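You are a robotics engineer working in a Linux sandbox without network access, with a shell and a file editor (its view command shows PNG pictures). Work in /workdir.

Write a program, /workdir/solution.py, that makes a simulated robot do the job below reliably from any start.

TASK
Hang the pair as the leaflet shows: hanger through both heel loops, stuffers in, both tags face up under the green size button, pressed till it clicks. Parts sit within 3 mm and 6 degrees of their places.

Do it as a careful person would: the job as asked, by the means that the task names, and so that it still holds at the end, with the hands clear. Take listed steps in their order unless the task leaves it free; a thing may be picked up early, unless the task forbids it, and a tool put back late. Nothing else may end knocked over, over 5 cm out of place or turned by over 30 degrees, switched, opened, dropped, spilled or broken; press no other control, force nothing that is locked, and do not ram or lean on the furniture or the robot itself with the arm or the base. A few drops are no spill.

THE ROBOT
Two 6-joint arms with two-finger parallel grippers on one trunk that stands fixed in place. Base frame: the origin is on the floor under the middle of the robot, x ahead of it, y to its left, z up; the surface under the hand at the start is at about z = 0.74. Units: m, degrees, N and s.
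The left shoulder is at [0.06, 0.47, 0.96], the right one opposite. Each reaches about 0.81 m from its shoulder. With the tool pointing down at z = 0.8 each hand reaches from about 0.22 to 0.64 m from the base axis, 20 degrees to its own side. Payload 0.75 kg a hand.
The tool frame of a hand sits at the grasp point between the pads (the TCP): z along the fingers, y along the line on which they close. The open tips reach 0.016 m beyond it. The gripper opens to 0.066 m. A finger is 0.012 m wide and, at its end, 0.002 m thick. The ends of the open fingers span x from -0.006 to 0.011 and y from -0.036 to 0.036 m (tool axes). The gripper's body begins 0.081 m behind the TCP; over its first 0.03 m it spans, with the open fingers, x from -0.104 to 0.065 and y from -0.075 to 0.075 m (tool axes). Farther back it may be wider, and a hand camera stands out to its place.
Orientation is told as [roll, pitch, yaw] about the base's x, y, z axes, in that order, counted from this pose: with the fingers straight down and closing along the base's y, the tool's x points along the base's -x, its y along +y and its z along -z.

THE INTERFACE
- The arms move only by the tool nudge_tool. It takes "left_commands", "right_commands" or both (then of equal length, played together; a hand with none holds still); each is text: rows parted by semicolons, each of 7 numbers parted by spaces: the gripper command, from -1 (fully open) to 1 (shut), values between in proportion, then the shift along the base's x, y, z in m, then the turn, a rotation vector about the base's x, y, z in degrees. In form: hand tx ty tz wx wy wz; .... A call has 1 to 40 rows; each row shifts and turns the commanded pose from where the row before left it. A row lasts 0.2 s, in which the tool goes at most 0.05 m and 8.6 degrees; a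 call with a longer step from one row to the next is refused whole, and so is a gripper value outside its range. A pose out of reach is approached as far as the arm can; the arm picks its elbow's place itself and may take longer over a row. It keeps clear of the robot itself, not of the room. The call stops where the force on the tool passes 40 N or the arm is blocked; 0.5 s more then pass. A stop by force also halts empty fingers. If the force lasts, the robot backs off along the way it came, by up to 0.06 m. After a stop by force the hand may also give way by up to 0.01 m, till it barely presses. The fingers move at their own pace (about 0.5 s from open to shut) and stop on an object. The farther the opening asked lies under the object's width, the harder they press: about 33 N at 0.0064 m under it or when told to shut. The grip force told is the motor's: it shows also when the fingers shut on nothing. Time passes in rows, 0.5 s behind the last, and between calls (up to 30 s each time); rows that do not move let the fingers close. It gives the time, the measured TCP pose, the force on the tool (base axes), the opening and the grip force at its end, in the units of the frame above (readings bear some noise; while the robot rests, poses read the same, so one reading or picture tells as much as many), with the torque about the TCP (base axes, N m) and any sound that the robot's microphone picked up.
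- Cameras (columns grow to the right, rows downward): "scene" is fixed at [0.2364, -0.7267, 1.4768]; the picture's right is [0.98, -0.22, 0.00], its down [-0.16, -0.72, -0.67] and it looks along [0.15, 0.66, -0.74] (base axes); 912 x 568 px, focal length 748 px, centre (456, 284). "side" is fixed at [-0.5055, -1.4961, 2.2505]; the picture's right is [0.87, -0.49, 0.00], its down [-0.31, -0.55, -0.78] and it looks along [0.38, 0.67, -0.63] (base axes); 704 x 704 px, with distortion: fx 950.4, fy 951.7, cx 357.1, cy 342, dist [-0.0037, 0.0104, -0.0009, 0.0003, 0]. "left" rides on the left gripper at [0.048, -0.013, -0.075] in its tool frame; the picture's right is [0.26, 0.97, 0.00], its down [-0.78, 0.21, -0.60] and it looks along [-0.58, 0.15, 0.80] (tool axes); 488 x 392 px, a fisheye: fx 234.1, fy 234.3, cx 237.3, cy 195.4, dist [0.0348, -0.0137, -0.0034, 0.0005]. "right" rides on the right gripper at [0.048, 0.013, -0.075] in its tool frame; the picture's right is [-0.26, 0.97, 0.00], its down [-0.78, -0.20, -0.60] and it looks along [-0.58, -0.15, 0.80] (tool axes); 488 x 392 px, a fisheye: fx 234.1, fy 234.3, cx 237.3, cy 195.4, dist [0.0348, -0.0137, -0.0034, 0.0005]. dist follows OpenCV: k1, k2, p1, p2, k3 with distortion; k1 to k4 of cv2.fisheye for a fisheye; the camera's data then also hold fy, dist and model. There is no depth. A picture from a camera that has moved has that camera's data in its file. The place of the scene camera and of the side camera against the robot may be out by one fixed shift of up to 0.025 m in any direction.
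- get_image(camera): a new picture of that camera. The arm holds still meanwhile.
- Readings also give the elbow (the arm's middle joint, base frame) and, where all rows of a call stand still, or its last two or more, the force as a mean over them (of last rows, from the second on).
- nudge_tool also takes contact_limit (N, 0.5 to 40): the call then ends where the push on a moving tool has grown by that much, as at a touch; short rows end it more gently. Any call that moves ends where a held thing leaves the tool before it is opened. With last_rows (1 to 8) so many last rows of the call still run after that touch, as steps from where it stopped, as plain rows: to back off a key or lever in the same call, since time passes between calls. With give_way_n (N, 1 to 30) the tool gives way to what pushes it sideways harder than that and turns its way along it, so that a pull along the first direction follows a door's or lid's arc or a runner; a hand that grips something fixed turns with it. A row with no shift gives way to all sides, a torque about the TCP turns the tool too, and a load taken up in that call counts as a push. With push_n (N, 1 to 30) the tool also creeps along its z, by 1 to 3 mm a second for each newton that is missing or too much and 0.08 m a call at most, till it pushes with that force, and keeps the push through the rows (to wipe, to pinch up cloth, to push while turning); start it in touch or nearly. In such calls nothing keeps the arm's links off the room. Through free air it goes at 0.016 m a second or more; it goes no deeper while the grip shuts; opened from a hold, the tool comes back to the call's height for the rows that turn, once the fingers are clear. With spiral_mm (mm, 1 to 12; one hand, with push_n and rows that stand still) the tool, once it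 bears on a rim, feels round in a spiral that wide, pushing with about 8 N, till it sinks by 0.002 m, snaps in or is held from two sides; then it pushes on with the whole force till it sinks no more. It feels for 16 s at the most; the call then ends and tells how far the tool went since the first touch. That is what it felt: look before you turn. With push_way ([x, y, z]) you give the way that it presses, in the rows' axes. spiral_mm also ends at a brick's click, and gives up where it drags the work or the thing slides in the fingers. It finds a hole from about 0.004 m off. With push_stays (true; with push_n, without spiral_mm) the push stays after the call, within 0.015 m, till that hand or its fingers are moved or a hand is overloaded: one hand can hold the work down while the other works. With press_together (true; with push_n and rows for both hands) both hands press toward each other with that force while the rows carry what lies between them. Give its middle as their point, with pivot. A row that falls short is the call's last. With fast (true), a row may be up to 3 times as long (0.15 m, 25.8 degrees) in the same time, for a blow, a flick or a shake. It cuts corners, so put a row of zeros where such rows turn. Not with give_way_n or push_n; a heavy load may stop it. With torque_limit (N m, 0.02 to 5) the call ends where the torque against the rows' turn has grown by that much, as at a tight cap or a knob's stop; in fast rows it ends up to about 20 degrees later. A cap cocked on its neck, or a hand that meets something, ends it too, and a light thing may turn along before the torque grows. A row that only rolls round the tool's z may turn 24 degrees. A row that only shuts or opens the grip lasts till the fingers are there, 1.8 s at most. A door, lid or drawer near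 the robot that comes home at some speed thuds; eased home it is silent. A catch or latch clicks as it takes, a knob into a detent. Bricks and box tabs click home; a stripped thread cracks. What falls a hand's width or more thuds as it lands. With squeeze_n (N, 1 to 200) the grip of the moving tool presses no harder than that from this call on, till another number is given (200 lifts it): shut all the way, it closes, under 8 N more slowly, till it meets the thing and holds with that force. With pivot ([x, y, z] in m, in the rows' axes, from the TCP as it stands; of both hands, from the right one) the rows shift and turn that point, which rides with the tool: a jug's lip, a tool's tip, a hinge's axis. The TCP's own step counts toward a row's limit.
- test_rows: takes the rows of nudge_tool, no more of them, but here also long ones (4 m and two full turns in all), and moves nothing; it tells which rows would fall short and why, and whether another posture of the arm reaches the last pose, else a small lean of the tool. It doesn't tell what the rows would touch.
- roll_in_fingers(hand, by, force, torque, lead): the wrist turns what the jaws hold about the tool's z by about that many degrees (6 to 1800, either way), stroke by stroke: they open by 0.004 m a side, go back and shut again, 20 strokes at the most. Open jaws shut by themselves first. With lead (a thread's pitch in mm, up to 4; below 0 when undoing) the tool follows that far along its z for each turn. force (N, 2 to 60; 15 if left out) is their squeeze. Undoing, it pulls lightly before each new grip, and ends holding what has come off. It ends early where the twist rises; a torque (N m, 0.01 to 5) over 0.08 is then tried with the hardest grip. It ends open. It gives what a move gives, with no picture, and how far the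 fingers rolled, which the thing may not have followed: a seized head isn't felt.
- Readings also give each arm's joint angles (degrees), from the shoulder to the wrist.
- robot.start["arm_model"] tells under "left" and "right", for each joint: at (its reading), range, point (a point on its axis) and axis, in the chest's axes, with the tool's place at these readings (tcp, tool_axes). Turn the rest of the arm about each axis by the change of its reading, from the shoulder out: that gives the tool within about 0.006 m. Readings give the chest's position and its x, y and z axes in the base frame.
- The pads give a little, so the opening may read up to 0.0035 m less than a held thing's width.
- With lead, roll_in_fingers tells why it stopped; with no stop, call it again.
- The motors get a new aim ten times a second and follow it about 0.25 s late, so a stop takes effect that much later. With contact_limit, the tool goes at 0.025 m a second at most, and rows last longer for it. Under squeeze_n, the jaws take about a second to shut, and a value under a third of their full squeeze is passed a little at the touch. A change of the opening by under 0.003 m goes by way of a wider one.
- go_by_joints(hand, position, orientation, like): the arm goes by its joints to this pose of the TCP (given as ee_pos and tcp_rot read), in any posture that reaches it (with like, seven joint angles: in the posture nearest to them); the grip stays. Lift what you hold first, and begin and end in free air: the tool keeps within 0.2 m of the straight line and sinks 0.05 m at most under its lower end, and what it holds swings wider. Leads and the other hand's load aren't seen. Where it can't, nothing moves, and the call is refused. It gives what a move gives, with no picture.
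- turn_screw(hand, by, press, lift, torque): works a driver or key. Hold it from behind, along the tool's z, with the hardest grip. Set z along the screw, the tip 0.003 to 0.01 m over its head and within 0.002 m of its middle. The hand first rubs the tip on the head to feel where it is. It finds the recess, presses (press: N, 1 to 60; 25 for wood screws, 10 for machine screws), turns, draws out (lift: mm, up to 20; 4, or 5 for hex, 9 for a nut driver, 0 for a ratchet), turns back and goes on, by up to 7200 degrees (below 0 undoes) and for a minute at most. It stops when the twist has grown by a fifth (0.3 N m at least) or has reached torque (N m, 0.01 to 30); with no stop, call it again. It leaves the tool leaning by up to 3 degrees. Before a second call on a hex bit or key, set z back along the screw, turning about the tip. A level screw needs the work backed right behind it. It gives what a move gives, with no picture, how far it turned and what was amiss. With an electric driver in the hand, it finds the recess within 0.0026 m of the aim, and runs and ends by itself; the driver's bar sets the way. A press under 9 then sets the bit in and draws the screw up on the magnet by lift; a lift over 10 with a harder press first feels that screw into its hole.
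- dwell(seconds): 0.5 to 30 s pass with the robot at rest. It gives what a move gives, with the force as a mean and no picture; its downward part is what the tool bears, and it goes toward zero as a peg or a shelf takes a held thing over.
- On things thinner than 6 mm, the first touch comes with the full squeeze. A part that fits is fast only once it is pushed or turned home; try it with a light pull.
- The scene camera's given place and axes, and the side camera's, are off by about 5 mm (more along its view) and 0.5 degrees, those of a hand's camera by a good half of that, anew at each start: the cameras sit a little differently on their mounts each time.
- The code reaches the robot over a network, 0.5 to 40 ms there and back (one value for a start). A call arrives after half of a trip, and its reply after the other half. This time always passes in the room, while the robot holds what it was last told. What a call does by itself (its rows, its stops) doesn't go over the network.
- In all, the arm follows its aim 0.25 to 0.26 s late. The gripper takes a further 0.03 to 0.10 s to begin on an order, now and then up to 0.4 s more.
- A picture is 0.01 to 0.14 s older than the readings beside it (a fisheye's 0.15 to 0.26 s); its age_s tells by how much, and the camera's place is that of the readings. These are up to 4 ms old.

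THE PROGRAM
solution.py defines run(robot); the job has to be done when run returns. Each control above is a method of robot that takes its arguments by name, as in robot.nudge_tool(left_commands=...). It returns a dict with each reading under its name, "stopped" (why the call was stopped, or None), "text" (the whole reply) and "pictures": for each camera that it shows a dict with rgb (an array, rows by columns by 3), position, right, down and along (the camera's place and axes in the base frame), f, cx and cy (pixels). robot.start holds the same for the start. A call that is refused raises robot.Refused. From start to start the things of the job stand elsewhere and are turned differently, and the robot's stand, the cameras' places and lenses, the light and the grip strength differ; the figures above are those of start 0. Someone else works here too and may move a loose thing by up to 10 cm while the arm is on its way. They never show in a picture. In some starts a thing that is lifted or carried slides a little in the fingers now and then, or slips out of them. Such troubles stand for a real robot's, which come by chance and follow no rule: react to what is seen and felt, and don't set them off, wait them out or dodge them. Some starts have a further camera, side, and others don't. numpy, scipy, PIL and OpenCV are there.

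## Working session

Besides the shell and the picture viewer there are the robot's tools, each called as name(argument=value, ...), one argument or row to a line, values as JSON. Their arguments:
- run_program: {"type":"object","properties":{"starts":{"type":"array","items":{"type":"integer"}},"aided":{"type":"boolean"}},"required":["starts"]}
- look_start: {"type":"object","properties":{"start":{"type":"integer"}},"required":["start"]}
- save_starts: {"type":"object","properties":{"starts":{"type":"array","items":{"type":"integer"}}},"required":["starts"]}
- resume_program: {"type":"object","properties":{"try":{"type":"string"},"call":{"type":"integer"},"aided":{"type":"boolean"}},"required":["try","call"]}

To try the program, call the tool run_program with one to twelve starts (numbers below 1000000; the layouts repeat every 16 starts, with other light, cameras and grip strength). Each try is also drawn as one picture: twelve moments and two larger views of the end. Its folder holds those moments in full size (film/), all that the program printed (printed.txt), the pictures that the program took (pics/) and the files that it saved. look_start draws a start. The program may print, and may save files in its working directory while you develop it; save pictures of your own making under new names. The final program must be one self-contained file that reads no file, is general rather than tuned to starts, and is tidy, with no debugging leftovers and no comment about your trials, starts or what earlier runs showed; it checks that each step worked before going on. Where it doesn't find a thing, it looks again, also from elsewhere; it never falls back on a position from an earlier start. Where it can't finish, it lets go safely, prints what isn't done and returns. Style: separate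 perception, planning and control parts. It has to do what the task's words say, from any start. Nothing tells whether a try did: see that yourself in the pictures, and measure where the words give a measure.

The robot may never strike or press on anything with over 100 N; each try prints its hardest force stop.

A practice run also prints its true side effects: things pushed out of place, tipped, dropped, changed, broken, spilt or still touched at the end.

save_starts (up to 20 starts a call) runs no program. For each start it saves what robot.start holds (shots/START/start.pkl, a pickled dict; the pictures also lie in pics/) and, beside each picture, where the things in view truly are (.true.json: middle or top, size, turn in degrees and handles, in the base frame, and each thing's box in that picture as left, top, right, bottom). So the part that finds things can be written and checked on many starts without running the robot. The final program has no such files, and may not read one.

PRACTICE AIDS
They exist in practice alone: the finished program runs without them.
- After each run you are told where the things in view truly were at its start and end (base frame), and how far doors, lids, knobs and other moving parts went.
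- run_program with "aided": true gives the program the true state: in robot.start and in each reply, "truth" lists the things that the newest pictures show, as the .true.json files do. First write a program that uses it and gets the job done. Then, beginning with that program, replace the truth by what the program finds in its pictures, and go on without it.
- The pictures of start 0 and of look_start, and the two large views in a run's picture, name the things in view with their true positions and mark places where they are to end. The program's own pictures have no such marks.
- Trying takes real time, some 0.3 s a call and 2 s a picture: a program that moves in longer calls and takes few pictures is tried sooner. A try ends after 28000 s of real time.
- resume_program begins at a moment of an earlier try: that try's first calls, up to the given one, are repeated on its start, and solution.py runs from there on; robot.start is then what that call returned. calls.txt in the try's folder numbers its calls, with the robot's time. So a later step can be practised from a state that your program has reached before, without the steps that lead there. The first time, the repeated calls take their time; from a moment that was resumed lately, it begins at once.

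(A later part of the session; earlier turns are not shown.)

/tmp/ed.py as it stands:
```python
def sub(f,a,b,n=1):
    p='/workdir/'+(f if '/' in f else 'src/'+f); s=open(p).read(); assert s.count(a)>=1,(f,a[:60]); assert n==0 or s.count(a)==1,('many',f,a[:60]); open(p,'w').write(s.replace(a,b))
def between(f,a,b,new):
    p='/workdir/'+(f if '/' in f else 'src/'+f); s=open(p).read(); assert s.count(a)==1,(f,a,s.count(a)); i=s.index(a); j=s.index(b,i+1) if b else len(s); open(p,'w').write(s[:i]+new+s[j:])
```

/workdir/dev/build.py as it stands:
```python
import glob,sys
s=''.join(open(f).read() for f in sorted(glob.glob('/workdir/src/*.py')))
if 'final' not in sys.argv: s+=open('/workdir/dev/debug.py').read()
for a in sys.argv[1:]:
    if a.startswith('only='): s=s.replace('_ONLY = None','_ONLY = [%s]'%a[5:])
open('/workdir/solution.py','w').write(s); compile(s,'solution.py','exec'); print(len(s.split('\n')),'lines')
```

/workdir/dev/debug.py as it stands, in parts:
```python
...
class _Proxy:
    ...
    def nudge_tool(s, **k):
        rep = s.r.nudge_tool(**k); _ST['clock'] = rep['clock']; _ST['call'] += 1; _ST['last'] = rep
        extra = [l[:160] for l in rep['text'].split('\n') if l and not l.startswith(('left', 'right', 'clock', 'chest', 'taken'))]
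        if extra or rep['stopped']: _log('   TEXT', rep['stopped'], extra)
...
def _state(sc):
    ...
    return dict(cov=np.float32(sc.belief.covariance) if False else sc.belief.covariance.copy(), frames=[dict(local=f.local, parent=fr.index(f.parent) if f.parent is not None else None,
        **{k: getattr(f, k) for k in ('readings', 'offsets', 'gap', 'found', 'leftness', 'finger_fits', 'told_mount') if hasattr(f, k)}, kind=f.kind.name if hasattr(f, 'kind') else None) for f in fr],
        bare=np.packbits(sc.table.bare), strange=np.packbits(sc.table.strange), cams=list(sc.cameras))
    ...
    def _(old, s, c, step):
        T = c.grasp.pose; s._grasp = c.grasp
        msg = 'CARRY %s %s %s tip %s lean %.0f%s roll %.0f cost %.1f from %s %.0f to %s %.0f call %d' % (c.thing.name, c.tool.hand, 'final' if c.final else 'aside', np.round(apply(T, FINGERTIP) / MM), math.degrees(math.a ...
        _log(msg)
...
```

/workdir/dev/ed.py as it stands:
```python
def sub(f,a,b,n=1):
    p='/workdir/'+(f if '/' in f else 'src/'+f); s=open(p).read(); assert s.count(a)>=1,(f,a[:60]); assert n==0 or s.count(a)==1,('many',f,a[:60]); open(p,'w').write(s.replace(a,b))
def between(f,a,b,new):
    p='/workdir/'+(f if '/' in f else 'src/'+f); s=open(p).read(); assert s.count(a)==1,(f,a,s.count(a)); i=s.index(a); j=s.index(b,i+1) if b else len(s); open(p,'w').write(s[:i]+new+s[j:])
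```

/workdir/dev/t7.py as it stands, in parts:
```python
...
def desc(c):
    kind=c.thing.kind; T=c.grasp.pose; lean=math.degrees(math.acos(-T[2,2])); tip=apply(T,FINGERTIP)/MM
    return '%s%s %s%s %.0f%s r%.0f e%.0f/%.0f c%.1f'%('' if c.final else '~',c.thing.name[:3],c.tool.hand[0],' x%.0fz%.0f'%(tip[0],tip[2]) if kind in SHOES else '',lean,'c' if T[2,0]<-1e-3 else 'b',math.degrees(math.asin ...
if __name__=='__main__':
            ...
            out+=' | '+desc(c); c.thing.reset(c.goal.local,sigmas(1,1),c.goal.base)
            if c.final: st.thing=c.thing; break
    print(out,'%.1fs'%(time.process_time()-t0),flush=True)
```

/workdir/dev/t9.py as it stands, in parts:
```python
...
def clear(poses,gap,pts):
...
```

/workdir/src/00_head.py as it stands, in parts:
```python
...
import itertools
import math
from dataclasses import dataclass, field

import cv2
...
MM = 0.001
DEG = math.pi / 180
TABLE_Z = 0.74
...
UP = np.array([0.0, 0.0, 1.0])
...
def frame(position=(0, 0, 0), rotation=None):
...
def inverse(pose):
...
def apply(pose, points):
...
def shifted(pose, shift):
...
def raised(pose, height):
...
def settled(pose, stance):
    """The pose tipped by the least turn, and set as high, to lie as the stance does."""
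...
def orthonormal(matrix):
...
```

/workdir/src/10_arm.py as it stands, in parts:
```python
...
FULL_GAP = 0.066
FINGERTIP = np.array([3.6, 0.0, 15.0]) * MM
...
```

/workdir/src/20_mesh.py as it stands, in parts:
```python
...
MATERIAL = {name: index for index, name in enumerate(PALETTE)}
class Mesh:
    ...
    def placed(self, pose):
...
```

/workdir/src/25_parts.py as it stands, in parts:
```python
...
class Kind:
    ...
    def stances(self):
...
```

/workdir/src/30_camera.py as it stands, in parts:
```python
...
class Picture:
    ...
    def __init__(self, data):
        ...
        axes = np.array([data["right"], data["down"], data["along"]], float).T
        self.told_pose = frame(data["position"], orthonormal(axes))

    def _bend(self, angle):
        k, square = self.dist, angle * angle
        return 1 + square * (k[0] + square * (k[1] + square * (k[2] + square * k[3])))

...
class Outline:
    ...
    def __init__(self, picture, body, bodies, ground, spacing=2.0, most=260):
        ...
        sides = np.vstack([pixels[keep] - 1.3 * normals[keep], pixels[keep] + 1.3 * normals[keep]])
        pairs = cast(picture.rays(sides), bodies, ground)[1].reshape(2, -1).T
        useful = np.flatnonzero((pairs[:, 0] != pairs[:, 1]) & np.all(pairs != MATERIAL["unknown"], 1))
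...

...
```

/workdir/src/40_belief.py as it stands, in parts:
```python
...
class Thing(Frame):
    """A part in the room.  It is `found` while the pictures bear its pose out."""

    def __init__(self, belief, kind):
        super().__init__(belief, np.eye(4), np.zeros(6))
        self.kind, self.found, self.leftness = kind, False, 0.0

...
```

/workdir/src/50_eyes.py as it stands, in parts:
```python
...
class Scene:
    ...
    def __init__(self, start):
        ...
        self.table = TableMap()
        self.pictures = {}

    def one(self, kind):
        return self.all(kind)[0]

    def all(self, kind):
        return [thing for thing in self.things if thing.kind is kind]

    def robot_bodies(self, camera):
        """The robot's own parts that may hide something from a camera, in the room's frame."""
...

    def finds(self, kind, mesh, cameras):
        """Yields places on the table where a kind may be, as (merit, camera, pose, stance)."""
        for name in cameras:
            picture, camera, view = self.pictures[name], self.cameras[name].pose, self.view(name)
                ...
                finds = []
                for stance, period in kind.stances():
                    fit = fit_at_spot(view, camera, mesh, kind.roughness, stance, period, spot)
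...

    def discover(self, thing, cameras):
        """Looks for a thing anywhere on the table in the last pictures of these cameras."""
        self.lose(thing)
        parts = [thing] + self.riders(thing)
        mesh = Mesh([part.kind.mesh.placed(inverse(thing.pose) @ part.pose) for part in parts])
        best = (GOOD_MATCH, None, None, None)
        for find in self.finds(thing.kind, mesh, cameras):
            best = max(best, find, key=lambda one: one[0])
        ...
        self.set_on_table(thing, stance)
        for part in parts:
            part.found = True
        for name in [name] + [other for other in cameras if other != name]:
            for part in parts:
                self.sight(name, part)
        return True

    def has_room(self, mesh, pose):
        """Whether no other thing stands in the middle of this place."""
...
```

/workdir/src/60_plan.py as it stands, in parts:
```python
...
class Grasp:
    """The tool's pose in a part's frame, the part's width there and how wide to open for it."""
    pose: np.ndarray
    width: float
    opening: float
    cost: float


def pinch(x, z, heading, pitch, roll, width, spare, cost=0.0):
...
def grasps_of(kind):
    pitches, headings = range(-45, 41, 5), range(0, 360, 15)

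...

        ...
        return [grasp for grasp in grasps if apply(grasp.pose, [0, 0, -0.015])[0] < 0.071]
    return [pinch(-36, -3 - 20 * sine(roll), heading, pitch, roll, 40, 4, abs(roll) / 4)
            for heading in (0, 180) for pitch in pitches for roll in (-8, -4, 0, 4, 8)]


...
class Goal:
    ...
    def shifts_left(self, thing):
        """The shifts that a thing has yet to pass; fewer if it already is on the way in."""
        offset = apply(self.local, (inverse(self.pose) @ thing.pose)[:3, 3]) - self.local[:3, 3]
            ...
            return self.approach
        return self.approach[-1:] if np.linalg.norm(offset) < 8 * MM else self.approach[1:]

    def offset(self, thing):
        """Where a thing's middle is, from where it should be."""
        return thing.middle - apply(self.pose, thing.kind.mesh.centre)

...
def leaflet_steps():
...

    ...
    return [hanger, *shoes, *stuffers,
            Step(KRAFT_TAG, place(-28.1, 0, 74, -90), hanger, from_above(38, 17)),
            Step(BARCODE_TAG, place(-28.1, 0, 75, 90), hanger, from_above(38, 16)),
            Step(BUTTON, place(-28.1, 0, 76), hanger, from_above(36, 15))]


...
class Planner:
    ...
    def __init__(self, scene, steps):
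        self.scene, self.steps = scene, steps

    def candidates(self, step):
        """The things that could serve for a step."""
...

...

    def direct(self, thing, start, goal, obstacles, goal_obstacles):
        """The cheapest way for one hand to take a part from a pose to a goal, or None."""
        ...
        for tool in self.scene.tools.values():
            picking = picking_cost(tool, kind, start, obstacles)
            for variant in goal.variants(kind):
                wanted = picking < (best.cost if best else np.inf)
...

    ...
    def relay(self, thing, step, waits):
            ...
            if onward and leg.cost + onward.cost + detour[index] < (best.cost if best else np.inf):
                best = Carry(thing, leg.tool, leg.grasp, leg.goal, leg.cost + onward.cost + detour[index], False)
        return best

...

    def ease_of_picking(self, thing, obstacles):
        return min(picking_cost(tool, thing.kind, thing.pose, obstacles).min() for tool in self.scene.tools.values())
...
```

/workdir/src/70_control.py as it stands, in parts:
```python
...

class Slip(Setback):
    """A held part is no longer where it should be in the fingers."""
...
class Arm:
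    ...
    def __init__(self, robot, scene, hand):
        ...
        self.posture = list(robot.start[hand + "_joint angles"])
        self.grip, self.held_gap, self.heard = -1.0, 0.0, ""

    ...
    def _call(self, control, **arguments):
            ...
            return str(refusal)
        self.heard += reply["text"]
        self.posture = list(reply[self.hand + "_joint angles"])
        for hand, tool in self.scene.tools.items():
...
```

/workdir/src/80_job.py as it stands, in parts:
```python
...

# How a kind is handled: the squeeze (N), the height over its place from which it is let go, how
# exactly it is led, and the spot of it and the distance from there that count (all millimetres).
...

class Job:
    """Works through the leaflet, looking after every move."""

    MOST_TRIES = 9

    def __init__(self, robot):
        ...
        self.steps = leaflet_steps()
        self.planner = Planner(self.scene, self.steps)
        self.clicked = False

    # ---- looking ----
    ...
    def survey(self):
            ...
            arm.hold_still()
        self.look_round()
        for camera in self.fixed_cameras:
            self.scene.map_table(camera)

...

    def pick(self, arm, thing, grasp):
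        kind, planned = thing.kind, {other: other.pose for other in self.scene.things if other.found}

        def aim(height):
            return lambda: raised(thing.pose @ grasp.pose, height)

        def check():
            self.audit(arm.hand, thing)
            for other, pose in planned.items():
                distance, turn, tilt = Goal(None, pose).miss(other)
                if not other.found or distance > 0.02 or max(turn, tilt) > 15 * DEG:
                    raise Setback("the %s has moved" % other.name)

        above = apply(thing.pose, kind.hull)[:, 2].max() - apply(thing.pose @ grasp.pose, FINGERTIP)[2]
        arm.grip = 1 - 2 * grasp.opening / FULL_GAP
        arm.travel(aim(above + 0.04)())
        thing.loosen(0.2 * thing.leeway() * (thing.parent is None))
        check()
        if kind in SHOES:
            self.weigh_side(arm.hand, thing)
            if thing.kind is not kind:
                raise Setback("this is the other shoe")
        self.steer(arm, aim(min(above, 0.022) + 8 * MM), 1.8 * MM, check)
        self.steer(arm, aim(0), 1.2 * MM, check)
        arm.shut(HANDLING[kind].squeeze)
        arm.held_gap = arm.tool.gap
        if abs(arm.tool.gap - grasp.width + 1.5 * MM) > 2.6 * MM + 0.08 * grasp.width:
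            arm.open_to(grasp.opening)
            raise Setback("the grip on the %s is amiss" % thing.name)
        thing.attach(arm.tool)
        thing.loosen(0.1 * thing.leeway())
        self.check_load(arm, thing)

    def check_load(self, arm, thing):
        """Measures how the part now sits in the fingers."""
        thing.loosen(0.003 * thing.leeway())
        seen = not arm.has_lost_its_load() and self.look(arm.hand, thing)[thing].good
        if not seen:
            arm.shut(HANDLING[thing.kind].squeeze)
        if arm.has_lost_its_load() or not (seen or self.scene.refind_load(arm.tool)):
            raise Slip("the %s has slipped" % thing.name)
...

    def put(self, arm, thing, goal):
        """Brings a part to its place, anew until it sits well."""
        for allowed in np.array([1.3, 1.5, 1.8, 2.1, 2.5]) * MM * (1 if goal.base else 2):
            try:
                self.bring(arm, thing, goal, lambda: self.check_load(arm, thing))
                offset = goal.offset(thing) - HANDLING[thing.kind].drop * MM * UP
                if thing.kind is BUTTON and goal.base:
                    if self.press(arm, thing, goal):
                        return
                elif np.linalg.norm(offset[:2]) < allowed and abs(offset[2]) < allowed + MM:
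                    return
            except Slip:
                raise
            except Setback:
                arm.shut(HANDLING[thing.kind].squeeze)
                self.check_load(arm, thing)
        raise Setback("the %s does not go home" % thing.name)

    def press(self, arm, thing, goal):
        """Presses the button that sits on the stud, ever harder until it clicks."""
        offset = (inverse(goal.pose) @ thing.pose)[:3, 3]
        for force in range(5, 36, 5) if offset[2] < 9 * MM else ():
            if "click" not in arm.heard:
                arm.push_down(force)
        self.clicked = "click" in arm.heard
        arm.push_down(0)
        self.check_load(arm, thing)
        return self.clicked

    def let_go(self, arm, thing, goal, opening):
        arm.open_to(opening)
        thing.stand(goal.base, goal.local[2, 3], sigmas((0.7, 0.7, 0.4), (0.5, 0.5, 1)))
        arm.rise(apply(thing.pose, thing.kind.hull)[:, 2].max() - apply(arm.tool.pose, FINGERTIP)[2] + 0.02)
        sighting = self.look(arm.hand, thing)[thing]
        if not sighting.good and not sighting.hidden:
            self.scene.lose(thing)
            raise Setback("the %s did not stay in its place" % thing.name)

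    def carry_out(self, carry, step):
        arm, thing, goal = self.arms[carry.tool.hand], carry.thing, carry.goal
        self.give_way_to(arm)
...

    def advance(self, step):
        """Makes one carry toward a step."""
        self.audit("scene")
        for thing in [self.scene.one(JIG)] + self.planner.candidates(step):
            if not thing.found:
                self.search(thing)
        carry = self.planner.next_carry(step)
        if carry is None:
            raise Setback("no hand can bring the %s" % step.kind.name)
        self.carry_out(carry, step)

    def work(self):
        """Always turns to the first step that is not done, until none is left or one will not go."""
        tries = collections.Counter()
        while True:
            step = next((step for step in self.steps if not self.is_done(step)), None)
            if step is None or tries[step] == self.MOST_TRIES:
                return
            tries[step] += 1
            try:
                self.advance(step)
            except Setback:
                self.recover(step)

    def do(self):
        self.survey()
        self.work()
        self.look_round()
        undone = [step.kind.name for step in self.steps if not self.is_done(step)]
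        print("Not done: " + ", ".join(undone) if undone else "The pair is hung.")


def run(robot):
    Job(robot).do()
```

```bash
cd /workdir/dev; python - <<'EOF'
from ed import *
sub('30_camera.py','''        self.told_pose = frame(data["position"], orthonormal(axes))
''','''        self.told_pose = frame(data["position"], orthonormal(axes))
        # From close by, a button's side looks as light as its top.
        self.looks = np.arange(len(MATERIAL))
        self.looks[MATERIAL["green"]] = MATERIAL["lit green" if self.fisheye else "green"]
''')
sub('30_camera.py','pairs = cast(picture.rays(sides), bodies, ground)[1].reshape(2, -1).T','pairs = picture.looks[cast(picture.rays(sides), bodies, ground)[1]].reshape(2, -1).T')
sub('50_eyes.py','''    def finds(self, kind, mesh, cameras):
        """Yields places on the table where a kind may be, as (merit, camera, pose, stance)."""
''','''    def finds(self, thing, mesh, cameras):
        """Yields places on the table where a thing may be, as (merit, camera, pose, stance)."""
        kind = thing.kind
''')
sub('50_eyes.py','in kind.stances():','in kind.stances()[:None if thing.may_have_toppled else 1]:')
sub('50_eyes.py','self.finds(thing.kind, mesh','self.finds(thing, mesh')
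sub('40_belief.py','self.kind, self.found, self.leftness = kind, False, 0.0','self.kind, self.found, self.leftness, self.may_have_toppled = kind, False, 0.0, False')
EOF
(python t5.py 0 1 2 3 4 5 6 7 > /tmp/a.txt 2>&1 &  python t5.py 8 9 10 11 12 13 14 15 > /tmp/b.txt 2>&1; wait); cat /tmp/a.txt /tmp/b.txt | cut -c1-150;  (python t5.py noside 0 1 2 3 4 5 6 7 > /tmp/a.txt 2>&1 &  python t5.py noside 8 9 10 11 12 13 14 15 > /tmp/b.txt 2>&1; wait); cat /tmp/a.txt /tmp/b.txt | cut -c1-190
```

```text
0 7.8s ff11 res 7/0 rig 5/1 lef 8/0 han 7/0 kra 7/0 bar 8/0 stu 8/1 stu 7/3 gre 7/0 yel 6/0 red 8/0 jig True [334.54 -56.01]
1 9.3s ff11 res 4/0 rig 7/0 lef 7/0 han 5/0 kra 4/0 bar 4/0 stu 6/2 stu 5/5 gre 3/0 yel 4/0 red 3/0 jig True [382.58 -54.73]
2 6.5s ff11 res 5/0 lef 6/0 rig 5/0 han 6/1 kra 6/0 bar 5/0 stu 5/2 stu 6/2 gre 6/0 yel 6/0 red 6/0 jig True [ 536.94 -102.87]
3 7.4s ff11 res 3/0 rig 1/0 lef 1/0 han 4/0 kra 3/0 bar 2/0 stu 1/2 stu 1/1 gre 3/0 yel 3/0 red 3/0 jig True [ 382.89 -148.93]
4 8.7s ff11 res 9/1 rig 7/0 lef 8/1 han 8/1 kra 8/1 bar 8/1 stu 7/12 stu 9/4 gre 9/0 yel 7/0 red 6/0 jig True [ 378.28 -142.92]
5 7.3s ff11 res 8/1 rig 7/0 lef 2/1 han 9/1 kra 8/1 bar 7/1 stu 6/5 stu 5/1 gre 5/0 yel 7/0 red 8/0 jig True [486.11   5.28]
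6 6.7s ff11 res 4/0 lef 4/0 rig 5/0 han 4/1 kra 4/1 bar 4/1 stu 4/5 stu 3/5 gre 5/0 yel 4/0 red 4/0 jig True [332.36 -96.67]
7 5.5s ff11 res 4/0 lef 2/1 rig 2/0 han 5/0 kra 5/0 bar 4/0 stu 3/3 stu 3/2 gre 4/0 yel 4/0 red 5/0 jig True [384.24  52.11]
8 11.6s ff11 res 8/0 lef 4/0 rig 2/1 han 8/1 kra 7/0 bar 6/0 stu 5/1 stu 2/7 gre 6/0 yel 6/0 red 6/0 jig True [330.27 -46.2 ]
9 6.8s ff11 res 8/0 lef 5/0 rig 7/0 han 8/0 kra 8/0 bar 8/0 stu 4/1 stu 8/4 gre 6/0 yel 9/0 red 9/0 jig True [430.53 -42.91]
10 6.9s ff11 res 5/0 rig 2/0 lef 3/0 han 5/0 kra 5/0 bar 5/0 stu 2/2 stu 2/2 gre 4/0 yel 5/0 red 6/0 jig True [431.47 -46.65]
11 7.3s ff11 res 3/0 rig 4/0 lef 0/1 han 4/0 kra 4/0 bar 3/0 stu 3/2 stu 2/0 gre 2/0 yel 4/0 red 5/0 jig True [383.24 -98.07]
12 6.3s ff11 res 4/1 lef 4/0 rig 4/0 han 3/1 kra 4/0 bar 4/1 stu 4/5 stu 3/3 gre 4/0 yel 4/0 red 3/0 jig True [ 428.29 -199.34]
13 6.3s ff11 res 4/0 rig 2/1 lef 4/0 han 4/0 kra 3/0 bar 4/0 stu 3/1 stu 3/1 gre 4/0 yel 4/0 red 5/0 jig True [433.05 -97.28]
14 6.9s ff11 res 5/0 rig 9/1 lef 8/0 han 5/0 kra 5/1 bar 5/0 stu 8/0 stu 5/2 gre 5/0 yel 7/0 red 8/0 jig True [ 432.85 -143.77]
15 5.8s ff11 res 16/0 rig 14/1 lef 12/0 han 15/1 kra 15/0 bar 15/0 stu 13/0 stu 13/18 gre 14/0 yel 15/0 ? jig True [468.47 -50.3 ]
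0 5.9s ff11 res 6/0 rig 5/1 lef 9/1 han 6/0 kra 6/0 bar 7/0 stu 8/2 stu 7/3 gre 7/0 yel 5/0 red 6/0 jig True [335.18 -55.36]
1 7.2s ff11 res 3/0 rig 6/0 lef 7/0 han 4/0 kra 3/0 bar 4/0 stu 6/4 stuffer LOST gre 2/0 yel 3/0 red 3/0 jig True [382.04 -53.68]
2 6.0s ff11 res 4/0 lef 6/0 rig 5/0 han 5/1 kra 4/0 bar 4/0 stu 5/0 stu 5/9 gre 5/0 yel 5/0 red 5/0 jig True [ 536.33 -102.94]
3 5.8s ff11 res 5/0 rig 3/0 lef 1/0 han 6/0 kra 5/0 bar 5/0 stu 3/3 stu 3/0 green button LOST yel 5/0 red 7/0 jig True [ 384.83 -147.82]
4 8.0s ff11 res 9/1 rig 7/0 lef 8/1 han 9/1 kra 9/1 bar 9/1 stu 8/1 stu 9/4 gre 9/0 yel 7/0 red 7/0 jig True [ 378.9  -142.45]
5 7.0s ff11 res 8/1 rig 7/0 lef 2/1 han 9/1 kra 8/1 bar 7/1 stu 6/5 stu 5/1 gre 4/0 yel 8/0 red 8/0 jig True [486.41   4.33]
6 8.3s ff11 res 5/0 lef 3/1 rig 4/0 han 5/0 kra 5/0 bar 5/0 stu 4/2 stu 4/6 gre 6/0 yellow button LOST red 6/0 jig True [330.96 -96.34]
7 6.0s ff11 res 5/0 lef 4/1 rig 5/0 han 6/0 kra 6/0 bar 5/0 stu 4/2 stu 2/3 gre 5/0 yel 6/0 red 6/0 jig True [387.02  51.86]
8 8.1s ff11 res 10/0 rig 6/1 lef 10/2 han 11/0 kra 9/0 bar 9/0 stu 6/2 stu 6/4 gre 8/0 yel 10/0 red 11/0 jig True [333.09 -42.86]
9 8.3s ff11 res 8/0 lef 4/0 rig 7/0 han 8/0 kra 7/0 bar 7/0 stu 8/5 stu 2/2 gre 5/0 yel 9/0 red 9/0 jig True [431.69 -43.04]
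10 7.0s ff11 res 5/1 rig 3/1 lef 6/0 han 6/1 kra 6/1 bar 6/1 stu 3/3 stu 3/1 gre 5/0 yel 6/0 red 7/0 jig True [432.13 -45.95]
11 5.5s ff11 res 5/0 rig 5/0 lef 3/1 han 6/0 kra 5/0 bar 5/0 stu 4/1 stu 3/5 gre 4/0 yel 5/0 red 6/0 jig True [381.95 -97.06]
12 9.0s ff11 res 5/1 lef 8/0 rig 8/1 han 3/1 kra 5/1 bar 5/1 stu 4/5 stu 6/4 gre 5/0 yel 3/0 red 2/0 jig True [ 426.55 -197.85]
13 5.9s ff11 res 5/0 rig 1/2 left shoe LOST han 6/0 kra 5/0 bar 5/0 stu 4/1 stu 5/3 green button LOST yel 6/0 red 6/0 jig True [429.85 -96.44]
14 6.9s ff11 res 6/1 rig 10/1 lef 9/1 han 7/0 kra 6/1 bar 6/1 stu 9/1 stu 6/0 gre 6/0 yel 9/0 red 9/0 jig True [ 432.25 -142.81]
15 5.3s ff11 res 16/0 rig 10/1 lef 7/0 han 16/0 kra 15/0 bar 15/0 stu 9/1 stu 10/16 gre 11/0 yel 15/0 ? jig True [471.51 -50.58]
```

```bash
cd /workdir/dev; python - <<'EOF'
from ed import *
# ---- sounds
sub('70_control.py','self.grip, self.held_gap, self.heard = -1.0, 0.0, ""','self.grip, self.held_gap = -1.0, 0.0')
sub('70_control.py','''        self.heard += reply["text"]
''','''        self.scene.listen(reply["text"])
''')
sub('50_eyes.py','''        self.pictures = {}

''','''        self.pictures = {}
        self.latched = False

    def listen(self, text):
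        """Notes from a reply's sounds whether the button has clicked on, or has come off again."""
        for sound in re.findall(r"snap|click|pop", " ".join(re.findall(r"heard.*", text))):
            self.latched = sound != "pop"

''')
sub('00_head.py','import math\n','import math\nimport re\n')
# ---- leads
sub('40_belief.py','''        self.kind, self.found, self.leftness, self.may_have_toppled = kind, False, 0.0, False
''','''        self.kind, self.found, self.leftness = kind, False, 0.0
        self.leads, self.may_have_toppled = [], False
''')
sub('40_belief.py','''It is `found` while the pictures bear its pose out."""''','''It is `found` while the pictures bear its pose out; once lost, it is
    first looked for at its `leads`, each a parent and a pose on it."""''')
sub('50_eyes.py','''    def finds(self''','''    def follow_leads(self, thing, cameras):
        """Tries the likely poses of a lost thing in the last pictures of these cameras."""
        last, trials = (thing.local, np.zeros(6), thing.parent), []
        for (parent, local), name in itertools.product(thing.leads, cameras):
            thing.reset(local, np.zeros(6), parent)
            leeway = thing.level_spread(sigmas((6, 6, 3), (6, 6, 10)))
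            fit = self.match(name, self.view(name), thing, thing.kind.mesh, thing.kind.roughness, leeway).fit
            trials.append((fit.merit - 0.6 / math.sqrt(fit.count + 1) - 0.003 * fit.surprise, name, parent, local, leeway))
        merit, name, parent, local, leeway = max(trials, key=lambda trial: trial[0])
        if merit < GOOD_MATCH + 0.05:
            thing.reset(*last)
            return False
        thing.reset(local, np.zeros(6), parent)
        thing.loosen(leeway)
        self.confirm(thing, name, cameras)
        return True

    def confirm(self, thing, first, cameras):
        """A thing has been found by one camera; all of them refine its pose."""
        parts = [thing] + self.riders(thing)
        for part in parts:
            part.found, part.leads = True, []
        for name, part in itertools.product([first] + [name for name in cameras if name != first], parts):
            self.sight(name, part)

    def finds(self''')
between('50_eyes.py','''        self.lose(thing)
        parts = [thing] + self.riders(thing)
''','''        best = (GOOD''','''        self.lose(thing)
        if thing.leads and self.follow_leads(thing, cameras):
            return True
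        mesh = Mesh([part.kind.mesh.placed(inverse(thing.pose) @ part.pose) for part in [thing] + self.riders(thing)])
''')
between('50_eyes.py','''        for part in parts:
            part.found = True
        for name in [name]''','''        return True

    def has_room''','''        self.confirm(thing, name, cameras)
''')
sub('50_eyes.py','"""Looks for a thing anywhere on the table in the last pictures of these cameras."""','"""Looks for a thing at its leads and all over the table, in the last pictures of these cameras."""')
# ---- planning
sub('60_plan.py','''    opening: float
    cost: float
''','''    opening: float
    cost: float
    on_surface: bool = False
''')
sub('60_plan.py','pitches, headings = range(-45, 41, 5), range(0, 360, 15)','pitches, headings = range(-55, 46, 5) if kind.lying_height else range(-45, 41, 5), range(0, 360, 15)')
sub('60_plan.py','''    return [pinch(-36, -3 - 20 * sine(roll), heading, pitch, roll, 40, 4, abs(roll) / 4)
            for heading in (0, 180) for pitch in pitches for roll in (-8, -4, 0, 4, 8)]
''','''    overhanging = [pinch(-36, -3 - 20 * sine(roll), heading, pitch, roll, 40, 4, abs(roll) / 4)
                   for heading in (0, 180) for pitch in pitches for roll in (-8, -4, 0, 4, 8)]
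    return overhanging + [replace(pinch(x, 1.8 + 5 * sine(pitch), heading, pitch, 0, 40, 4, 5 + abs(pitch) / 4),
                                  on_surface=True)
                          for x in (-36, -24) for heading in (0, 180) for pitch in range(-20, 21, 5)]
''')
sub('60_plan.py','''"""The tool's pose in a part's frame, the part's width there and how wide to open for it."""''','''"""The tool's pose in a part's frame, the part's width there, how wide to open for it, and
    whether the fingertips must bear on what the part lies on."""''')
sub('00_head.py','import dataclass, field','import dataclass, field, replace')
between('60_plan.py','        return self.approach[-1:] if np.linalg.norm(offset) < 8','\n    def offset(','''        if np.linalg.norm(offset) > 8 * MM:
            return self.approach[1:]
        return self.approach[:0] if offset[2] < 4 * MM < self.approach[-1, 2] else self.approach[-1:]
''')
sub('60_plan.py','fewer if it already is on the way in."""','fewer if it already is on the way in, or seated."""')
sub('60_plan.py','from_above(38, 17)','from_above(38, 20)')
sub('60_plan.py','from_above(38, 16)','from_above(38, 19)')
sub('60_plan.py','from_above(36, 15)','from_above(36, 17)')
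sub('60_plan.py','''        self.scene, self.steps = scene, steps
''','''        self.scene, self.steps = scene, steps
        self.failures = []
''')
sub('60_plan.py','''    def direct(self, thing''','''    def distrust(self, thing, tool):
        """For each grasp, a cost for being like those with which this hand failed on the thing."""
        turns = np.array([grasp.pose[:3, :3] for grasp in GRASPS[thing.kind]])
        return sum(2.5 * (np.sum(turns * failure.grasp.pose[:3, :3], axis=(1, 2)) > 1 + 2 * math.cos(18 * DEG))
                   for failure in self.failures if failure.thing is thing and failure.tool is tool)

    def direct(self, thing''')
sub('60_plan.py','''            picking = picking_cost(tool, kind, start, obstacles)
''','''            picking = picking_cost(tool, kind, start, obstacles) + self.distrust(thing, tool)
''')
sub('60_plan.py','''    def ease_of_picking(''','''    def landings(self, thing):
        """Poses on top of other things in which a part may have landed, falling from where it is."""
        heights, poses = self.obstacles([thing]).layers[0], []
        for x, y in itertools.product((0, -0.02, 0.02), repeat=2):
            pose = settled(shifted(thing.pose, (x, y, 0)), np.eye(4))
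            z = np.percentile(heights[FINE_GRID.index(apply(pose, thing.kind.hull))], 75)
            if TABLE_Z + 3 * MM < z < thing.pose[2, 3] + 0.01:
                poses.append(raised(pose, z))
        return poses

    def ease_of_picking(''')
# ---- job
between('80_job.py','# How a kind is handled','class Job','''# How a kind is handled: the squeeze (N); the height over its place at which it is let go, and
# how much higher will do; how exactly it is led; the spot of it and the distance from there
# that count (all millimetres).
Handling = collections.namedtuple("Handling", "squeeze drop slack tolerance spot size")
HANDLING = {HANGER: Handling(25, 0.0, 2.0, 1.0, (0, 0, 0), 30), BUTTON: Handling(25, 0.0, 1.0, 1.0, (0, 0, 0), 20),
            STUFFER: Handling(12, 2.5, 2.0, 1.3, (0, 0, 15), 30),
            **dict.fromkeys(SHOES, Handling(25, 1.0, 1.0, 1.5, (40, 0, 55), 50)),
            **dict.fromkeys(TAGS, Handling(12, 0.5, 5.0, 1.0, (0, 0, 0), 25))}


''')
sub('80_job.py','''        self.clicked = False
''','')
sub('80_job.py','MOST_TRIES = 9','MOST_TRIES, MOST_CORRECTIONS = 10, 2')
sub('80_job.py','''        self.look_round()
        for spot in [last]''','''        self.look_round()
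        thing.may_have_toppled = True
        for spot in [last]''')
between('80_job.py','    def pick(self','    def check_load','''    def pick(self, arm, thing, grasp):
        kind, planned = thing.kind, {other: other.pose for other in self.scene.things if other.found}
        seen = []

        def aim(height):
            return lambda: raised(thing.pose @ grasp.pose, height)

        def check():
            seen.append(self.audit(arm.hand, thing)[thing].good)
            for other, pose in planned.items():
                distance, turn, tilt = Goal(None, pose).miss(other)
                if not other.found or distance > 0.02 or max(turn, tilt) > 15 * DEG:
                    raise Surprise("the %s has moved" % other.name)

        def make_sure():
            if not any(seen):
                raise Setback("the hand's camera does not make out the %s" % thing.name)

        above = apply(thing.pose, kind.hull)[:, 2].max() - apply(thing.pose @ grasp.pose, FINGERTIP)[2]
        arm.grip = 1 - 2 * grasp.opening / FULL_GAP
        arm.travel(aim(above + 0.04)())
        thing.loosen(0.2 * thing.leeway() * (thing.parent is None))
        check()
        if not any(seen):
            arm.reach(aim(above + 0.02)(), 3 * MM)
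            check()
        make_sure()
        if kind in SHOES:
            self.weigh_side(arm.hand, thing)
            if thing.kind is not kind:
                raise Surprise("this is the other shoe")
        self.steer(arm, aim(min(above, 0.022) + 8 * MM), 1.8 * MM, check)
        self.steer(arm, aim(0), 1.2 * MM, check)
        if grasp.on_surface:
            arm.push_down(6)
        arm.shut(HANDLING[kind].squeeze)
        arm.held_gap = arm.tool.gap
        if abs(arm.tool.gap - grasp.width + 1.5 * MM) > 2.6 * MM + 0.08 * grasp.width:
            arm.open_to(grasp.opening)
            raise Setback("the grip on the %s is amiss" % thing.name)
        self.origin = Goal(thing.parent, thing.local)
        thing.attach(arm.tool)
        thing.loosen(0.1 * thing.leeway())
        self.check_load(arm, thing)

''')
sub('80_job.py','''        self.planner = Planner(self.scene, self.steps)
''','''        self.planner = Planner(self.scene, self.steps)
        self.origin = None
''')
sub('70_control.py','''class Slip(''','''class Surprise(Setback):
    """Things do not lie as the plan took them to."""


class Slip(''')
between('80_job.py','    def put(self','    def advance(','''    def put(self, arm, thing, goal):
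        """Brings a part to its place, anew until it sits well."""
        handling, presses = HANDLING[thing.kind], thing.kind is BUTTON and goal.base
        for allowed in np.array([1.3, 1.5, 1.8, 2.1, 2.5]) * MM * (1 if goal.base else 2):
            try:
                self.bring(arm, thing, goal, lambda: self.check_load(arm, thing))
                offset = goal.offset(thing) - handling.drop * MM * UP
                if presses:
                    self.press(arm, thing, offset)
                elif np.linalg.norm(offset[:2]) < allowed and abs(offset[2]) < allowed + handling.slack * MM:
                    return
            except Slip:
                raise
            except Setback:
                arm.shut(handling.squeeze)
                self.check_load(arm, thing)
            if presses and self.scene.latched:
                return
        raise Setback("the %s does not go home" % thing.name)

    def press(self, arm, thing, offset):
        """Presses the button, if it sits on the stud, ever harder until it has clicked."""
        for force in range(8, 33, 6) if offset[2] < 10 * MM or self.scene.latched else ():
            arm.push_down(force)
            if self.scene.latched:
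                break
        arm.push_down(0)
        self.check_load(arm, thing)

    def let_go(self, arm, thing, goal, opening):
        arm.open_to(opening)
        thing.settle(goal.base, goal.local)
        arm.rise(apply(thing.pose, thing.kind.hull)[:, 2].max() - apply(arm.tool.pose, FINGERTIP)[2] + 0.02)
        sighting = self.look(arm.hand, thing)[thing]
        if not sighting.good and not sighting.hidden:
            self.find_fallen(arm, thing, [(goal.base, raised(thing.local, height)) for height in (0, 8 * MM)])

    def carry_out(self, carry, step):
        arm, thing, goal = self.arms[carry.tool.hand], carry.thing, carry.goal
        self.give_way_to(arm)
        self.pick(arm, thing, carry.grasp)
        step.thing = None
        if thing.kind is BUTTON:
            self.scene.latched = False
        if goal.base and goal.base.kind is not JIG:
            goal.base.loosen(np.diag(sigmas((0.4, 0.4, 0.1), (0.1, 0.1, 1.2)) ** 2))
        self.put(arm, thing, goal)
        self.let_go(arm, thing, goal, carry.grasp.opening)

    # ---- setbacks ----

    def find_fallen(self, arm, thing, leads):
        """Looks for a part that has not stayed where it was, first at these leads."""
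        self.scene.lose(thing)
        thing.leads, thing.may_have_toppled = leads, True
        cameras = [arm.hand] + self.fixed_cameras
        for camera in cameras:
            self.look(camera)
        self.discover([thing], cameras)

    def unload(self, arm, thing, step):
        """Sets down what a hand still holds: where it is, if that is its place or where it came
        from, and else on a free place."""
        arm.shut(HANDLING[thing.kind].squeeze)
        opening = min(FULL_GAP, arm.tool.gap + 0.012)
        places = [self.origin] + [step.goal(self.scene)] * (thing.kind is step.kind)
        near = [place for place in places if np.linalg.norm(place.offset(thing)[:2]) < 0.04]
        if arm.has_lost_its_load():
            leads = [(place.base, place.local) for place in near] + [(None, pose) for pose in self.planner.landings(thing)]
            self.scene.lose(thing)
            arm.rise(0.04)
            arm.open_to(0.05)
            return self.find_fallen(arm, thing, leads)
        goal = next((place for place in near if place.miss(thing)[0] < 5 * MM), None)
        if goal is None:
            goal = self.planner.resting_place(thing) or self.origin
            self.bring(arm, thing, goal, lambda: self.look(arm.hand, thing))
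        self.let_go(arm, thing, goal, opening)

    def recover(self, step):
        """Gets the hands empty and clear."""
        for arm in self.arms.values():
            for _ in range(4):
                try:
                    load = self.scene.load_of(arm.tool)
                    if load:
                        self.unload(arm, load, step)
                    if not self.is_parked(arm):
                        arm.rise(0.04)
                    break
                except Setback:
                    arm.hold_still()

    # ---- the steps ----

    def is_done(self, step, leniency=1):
        if step.thing is None or not step.thing.found:
            return False
        distance, turn, tilt = step.goal(self.scene).miss(step.thing)
        if step.kind is BUTTON:
            return self.scene.latched
        return distance < 2.7 * MM * leniency and max(turn, tilt) < 5 * DEG * leniency

''')
between('80_job.py','    def advance(','def run(','''    def advance(self, step):
        """Makes one carry toward a step."""
        self.audit("scene")
        for thing in [self.scene.one(JIG)] + self.planner.candidates(step):
            if not thing.found:
                self.search(thing)
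        self.planner.take_stock()
        if self.is_done(step):
            return
        carry = self.planner.next_carry(step)
        if carry is None:
            raise Setback("no hand can bring the %s" % step.kind.name)
        try:
            self.carry_out(carry, step)
        except Setback as setback:
            self.planner.failures += [] if isinstance(setback, Surprise) else [carry]
            raise

    def work(self):
        """Always turns to the first step that is not done, until none is left or one will not go.
        A part that stays a little off after a few corrections is left so."""
        tries, corrections = collections.Counter(), collections.Counter()
        while True:
            self.planner.take_stock()
            step = next((step for step in self.steps
                         if not self.is_done(step, 1 if corrections[step] < self.MOST_CORRECTIONS else 2.5)), None)
            if step is None or tries[step] == self.MOST_TRIES:
                return
            tries[step] += 1
            corrections[step] += self.is_done(step, 2.5)
            try:
                self.advance(step)
            except Setback:
                self.recover(step)

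    def do(self):
        for stage in (self.survey, self.work, self.look_round):
            try:
                stage()
            except Setback:
                self.recover(self.steps[0])
        undone = [step.kind.name for step in self.steps if not self.is_done(step)]
        print("Not done: " + ", ".join(undone) if undone else "The pair is hung.")


''')
sub('60_plan.py','''    def candidates(self''','''    def take_stock(self):
        """Notes for each step which part, if any, lies at or about its place."""
        for step in self.steps:
            step.thing = None
            for thing in self.scene.all(step.kind) if step.base is None or step.base.thing else ():
                goal = step.goal(self.scene)
                if thing.found and not thing.held and np.linalg.norm((inverse(goal.pose) @ thing.pose)[:3, 3]) < 0.016:
                    step.thing = thing
                    thing.attach(goal.base)

    def candidates(self''')
EOF
grep -n "step.thing\|\.thing\b" ../src/80_job.py | head -30
```

```text
57:        if not any(step.thing for step in self.steps if step.kind in SHOES):
240:        arm, thing, goal = self.arms[carry.tool.hand], carry.thing, carry.goal
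243:        step.thing = None
298:        if step.thing is None or not step.thing.found:
300:        distance, turn, tilt = step.goal(self.scene).miss(step.thing)
```

```bash
cd /workdir/dev; python - <<'EOF'
from ed import *
between('80_job.py','    def unload(self','    def recover(','''    def give_up_load(self, arm, thing, places):
        """Opens a hand that holds its part badly or not at all, and looks where that has gone."""
        leads = [(place.base, place.local) for place in places if np.linalg.norm(place.offset(thing)[:2]) < 0.04]
        leads += [(None, pose) for pose in self.planner.landings(thing)]
        if not arm.has_lost_its_load():
            arm.open_to(min(FULL_GAP, arm.tool.gap + 0.012))
        self.scene.lose(thing)
        arm.rise(0.05)
        arm.open_to(0.05)
        self.find_fallen(arm, thing, leads)

    def unload(self, arm, thing, step):
        """Sets down what a hand still holds: where it is, if that is its place or where it came
        from; else on a free place; else with the hand back where it took hold."""
        arm.shut(HANDLING[thing.kind].squeeze)
        places = [step.goal(self.scene)] * (thing.kind is step.kind) + [self.origin]
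        if arm.has_lost_its_load():
            return self.give_up_load(arm, thing, places)
        fast = thing.kind is BUTTON and self.scene.latched
        goal = next((place for place in places if fast or place.miss(thing)[0] < 5 * MM), None)
        if goal is None:
            goal = self.planner.resting_place(thing)
            if goal is None:
                arm.rise(0.025)
                arm.travel(raised(self.hand_origin, 0.04))
                arm.reach(raised(self.hand_origin, 3 * MM), 2 * MM, tries=2, learn=False)
                return self.give_up_load(arm, thing, places)
            self.bring(arm, thing, goal, lambda: self.look(arm.hand, thing))
        self.let_go(arm, thing, goal, min(FULL_GAP, arm.tool.gap + 0.012))

''')
sub('80_job.py','        self.origin = None\n','        self.origin = self.hand_origin = None\n')
sub('80_job.py','self.origin = Goal(thing.parent, thing.local)','self.origin, self.hand_origin = Goal(thing.parent, thing.local), arm.tool.pose')
sub('60_plan.py','''    cost: float
    final: bool = True
''','''    cost: float
''')
sub('60_plan.py','leg.cost + onward.cost + detour[index], False)','leg.cost + onward.cost + detour[index])')
sub('dev/debug.py',"'final' if c.final else 'aside'","'final' if c.goal.base else 'aside'")
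sub('dev/debug.py',"'finger_fits', 'told_mount'","'finger_fits', 'finger_looks', 'may_have_toppled'")
sub('dev/t7.py',"'' if c.final else '~'","'' if c.goal.base else '~'")
sub('dev/t7.py',"if c.final: st.thing","if c.goal.base: st.thing")
sub('dev/debug.py',"'taken'))]","'taken', 'stops so far', 'stopped in'))]")
EOF
cd ..; python dev/build.py; python -m pyflakes solution.py 2>/dev/null | head; cd dev; python t7.py 1 | cut -c1-400
```

```text
2573 lines
1 | han l 25b r0 e134/72 c2.9 | lef r x64z48 18b r-10 e132/62 c6.7 | rig r x64z48 10b r0 e104/72 c0.8 | stu r 25b r0 e125/63 c2.9 | stu r 15b r0 e65/80 c1.6 | kra l 15b r0 e114/72 c3.1 | bar l 25c r0 e74/56 c7.9 | gre l 20b r0 e132/68 c1.7 19.3s
```

run_program(
  starts=[1,6,8],
  aided=true,
)

```text
start 1: the program ran to its end; ended at 515 s after 310 calls; force stops 0; side effects: none; picture: runs/019_start1/film.png
truly, at the start (base frame, m): studded hanger middle [0.352, 0.294, 0.771], turned -81.0 degrees; kraft tag middle [0.377, 0.196, 0.763], turned -81.0 degrees; barcode tag middle [0.388, 0.132, 0.763], turned -81.0 degrees; light blue trainer middle [0.434, -0.474, 0.782], turned -94.0 degrees; pulp stuffer middle [0.261, -0.169, 0.772], turned 27.0 degrees; light blue trainer middle [0.401, -0.258, 0.782], turned -164.0 degrees; pulp stuffer middle [0.601, -0.306, 0.772], turned 46.0 degrees; green size button middle [0.263, 0.268, 0.748], turned 163.0 degrees; shoe strap middle [0.403, -0.268, 0.802], turned to -0.0 degrees (shut 0.0, open 110.0); tag rest middle [0.372, 0.231, 0.751], turned -81.0 degrees; yellow size button middle [0.47, 0.22, 0.748], turned -90.0 degrees; shoe strap middle [0.443, -0.474, 0.802], turned to -0.0 degrees (shut 0.0, open 110.0); red size button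 middle [0.51, 0.28, 0.748], turned -90.0 degrees; leaflet middle [0.721, 0.06, 0.873], turned -74.0 degrees
truly, at the end (base frame, m): studded hanger middle [0.356, -0.052, 0.819], turned -88.0 degrees; kraft tag middle [0.354, -0.031, 0.815], turned -179.0 degrees; barcode tag middle [0.354, -0.071, 0.816], turned 1.0 degrees; light blue trainer middle [0.482, -0.007, 0.782], turned -90.0 degrees; pulp stuffer middle [0.447, -0.01, 0.795], turned -89.0 degrees; light blue trainer middle [0.482, -0.093, 0.782], turned -89.0 degrees; pulp stuffer middle [0.447, -0.094, 0.795], turned 89.0 degrees; green size button middle [0.354, -0.052, 0.825], turned -91.0 degrees; tag rest middle [0.372, 0.231, 0.751], turned -81.0 degrees
truly, parts that move: shoe strap turns from 0 (shut) to 110 (open) degrees: -0 at the start, -0 to -0 on the way, -0 at the end; shoe strap turns from 0 (shut) to 110 (open) degrees: -0 at the start, -0 to -0 on the way, -0 at the end; shoe strap turns from 0 (shut) to 110 (open) degrees: -0 at the start, -0 to -0 on the way, -0 at the end; shoe strap turns from 0 (shut) to 110 (open) degrees: -0 at the start, -0 to -0 on the way, -0 at the end; shoe strap turns from 0 (shut) to 110 (open) degrees: -0 at the start, -0 to -0 on the way, -0 at the end; shoe strap turns from 0 (shut) to 110 (open) degrees: -0 at the start, -0 to -0 on the way, -0 at the end; shoe strap turns from 0 (shut) to 110 (open) degrees: -0 at the start, -0 to -0 on the way, -0 at the end; shoe strap turns from 0 (shut) to 110 (open) degrees: -0 at the start, -0 to -0 on the way, -0 at the end
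The pair is hung.

start 6: the program ran to its end; ended at 441 s after 281 calls; force stops 0; side effects: none; picture: runs/019_start6/film.png
truly, at the start (base frame, m): studded hanger middle [0.3, 0.268, 0.771], turned -101.0 degrees; kraft tag middle [0.289, 0.168, 0.763], turned -101.0 degrees; barcode tag middle [0.276, 0.104, 0.763], turned -101.0 degrees; light blue trainer middle [0.296, -0.459, 0.782], turned -135.0 degrees; pulp stuffer middle [0.318, 0.003, 0.772], turned -83.0 degrees; light blue trainer middle [0.347, -0.254, 0.782], turned -74.0 degrees; pulp stuffer middle [0.485, -0.256, 0.772], turned 37.0 degrees; green size button middle [0.387, 0.233, 0.748], turned 85.0 degrees; shoe strap middle [0.356, -0.252, 0.802], turned to -0.0 degrees (shut 0.0, open 110.0); tag rest middle [0.296, 0.202, 0.751], turned -101.0 degrees; yellow size button middle [0.42, 0.17, 0.748], turned -90.0 degrees; red size button middle [0.46, 0.23, 0.748], turned -90.0 degrees; leaflet middle [0.67, -0.139, 0.873], turned -103.0 degrees; shoe strap middle [0.303, -0.465, 0.802], turned to -0.0 degrees (shut 0.0, open 110.0)
truly, at the end (base frame, m): studded hanger middle [0.306, -0.101, 0.819], turned -89.0 degrees; kraft tag middle [0.305, -0.082, 0.815], turned -179.0 degrees; barcode tag middle [0.306, -0.122, 0.816], turned 3.0 degrees; light blue trainer middle [0.432, -0.057, 0.782], turned -90.0 degrees; pulp stuffer middle [0.398, -0.056, 0.795], turned -90.0 degrees; light blue trainer middle [0.431, -0.142, 0.782], turned -90.0 degrees; pulp stuffer middle [0.396, -0.144, 0.795], turned 90.0 degrees; green size button middle [0.304, -0.101, 0.825], turned 144.0 degrees; tag rest middle [0.296, 0.202, 0.751], turned -101.0 degrees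; yellow size button middle [0.42, 0.17, 0.748], turned -90.0 degrees; shoe strap middle [0.44, -0.142, 0.802], turned to -0.0 degrees (shut 0.0, open 110.0); red size button middle [0.46, 0.23, 0.748], turned -90.0 degrees
truly, parts that move: shoe strap turns from 0 (shut) to 110 (open) degrees: -0 at the start, -0 to -0 on the way, -0 at the end; shoe strap turns from 0 (shut) to 110 (open) degrees: -0 at the start, -0 to -0 on the way, -0 at the end; shoe strap turns from 0 (shut) to 110 (open) degrees: -0 at the start, -0 to -0 on the way, -0 at the end; shoe strap turns from 0 (shut) to 110 (open) degrees: -0 at the start, -0 to -0 on the way, -0 at the end; shoe strap turns from 0 (shut) to 110 (open) degrees: -0 at the start, -0 to -0 on the way, -0 at the end; shoe strap turns from 0 (shut) to 110 (open) degrees: -0 at the start, -0 to -0 on the way, -0 at the end; shoe strap turns from 0 (shut) to 110 (open) degrees: -0 at the start, -0 to -0 on the way, -0 at the end; shoe strap turns from 0 (shut) to 110 (open) degrees: -0 at the start, -0 to -0 on the way, -0 at the end
The pair is hung.

start 8: the program ran to its end; ended at 349 s after 192 calls; force stops 0; side effects: none; picture: runs/019_start8/film.png
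truly, at the start (base frame, m): studded hanger middle [0.33, 0.369, 0.771], turned -88.0 degrees; kraft tag middle [0.342, 0.27, 0.763], turned -88.0 degrees; barcode tag middle [0.344, 0.205, 0.763], turned -88.0 degrees; light blue trainer middle [0.527, -0.42, 0.782], turned -2.0 degrees; pulp stuffer middle [0.44, -0.185, 0.772], turned -142.0 degrees; light blue trainer middle [0.267, -0.192, 0.782], turned -150.0 degrees; pulp stuffer middle [0.447, -0.394, 0.772], turned 60.0 degrees; green size button middle [0.306, 0.126, 0.748], turned -69.0 degrees; shoe strap middle [0.272, -0.2, 0.802], turned to -0.0 degrees (shut 0.0, open 110.0); yellow size button middle [0.42, 0.22, 0.748], turned -90.0 degrees; tag rest middle [0.341, 0.305, 0.751], turned -88.0 degrees; red size button middle [0.46, 0.28, 0.748], turned -90.0 degrees; shoe strap middle [0.527, -0.411, 0.802], turned to -0.0 degrees (shut 0.0, open 110.0); leaflet middle [0.7, -0.082, 0.873], turned -97.0 degrees
truly, at the end (base frame, m): studded hanger middle [0.307, -0.047, 0.827], turned -90.0 degrees; kraft tag middle [0.342, 0.27, 0.763], turned -88.0 degrees; barcode tag middle [0.344, 0.205, 0.763], turned -88.0 degrees; light blue trainer middle [0.432, -0.006, 0.783], turned -90.0 degrees; pulp stuffer middle [0.434, -0.217, 0.772], turned -111.0 degrees; light blue trainer middle [0.432, -0.094, 0.782], turned -90.0 degrees; pulp stuffer middle [0.447, -0.394, 0.772], turned 60.0 degrees; green size button middle [0.306, 0.126, 0.748], turned -69.0 degrees; tag rest middle [0.341, 0.305, 0.751], turned -88.0 degrees; yellow size button middle [0.42, 0.22, 0.748], turned -90.0 degrees; shoe strap middle [0.442, -0.094, 0.802], turned to -0.0 degrees (shut 0.0, open 110.0)
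truly, parts that move: shoe strap turns from 0 (shut) to 110 (open) degrees: -0 at the start, -0 to -0 on the way, -0 at the end; shoe strap turns from 0 (shut) to 110 (open) degrees: -0 at the start, -0 to -0 on the way, -0 at the end; shoe strap turns from 0 (shut) to 110 (open) degrees: -0 at the start, -0 to -0 on the way, -0 at the end; shoe strap turns from 0 (shut) to 110 (open) degrees: -0 at the start, -0 to -0 on the way, -0 at the end; shoe strap turns from 0 (shut) to 110 (open) degrees: -0 at the start, -0 to -0 on the way, -0 at the end; shoe strap turns from 0 (shut) to 110 (open) degrees: -0 at the start, -0 to -0 on the way, -0 at the end; shoe strap turns from 0 (shut) to 110 (open) degrees: -0 at the start, -0 to -0 on the way, -0 at the end; shoe strap turns from 0 (shut) to 110 (open) degrees: -0 at the start, -0 to -0 on the way, -0 at the end
Not done: hanger, stuffer, stuffer, kraft tag, barcode tag, green button
```

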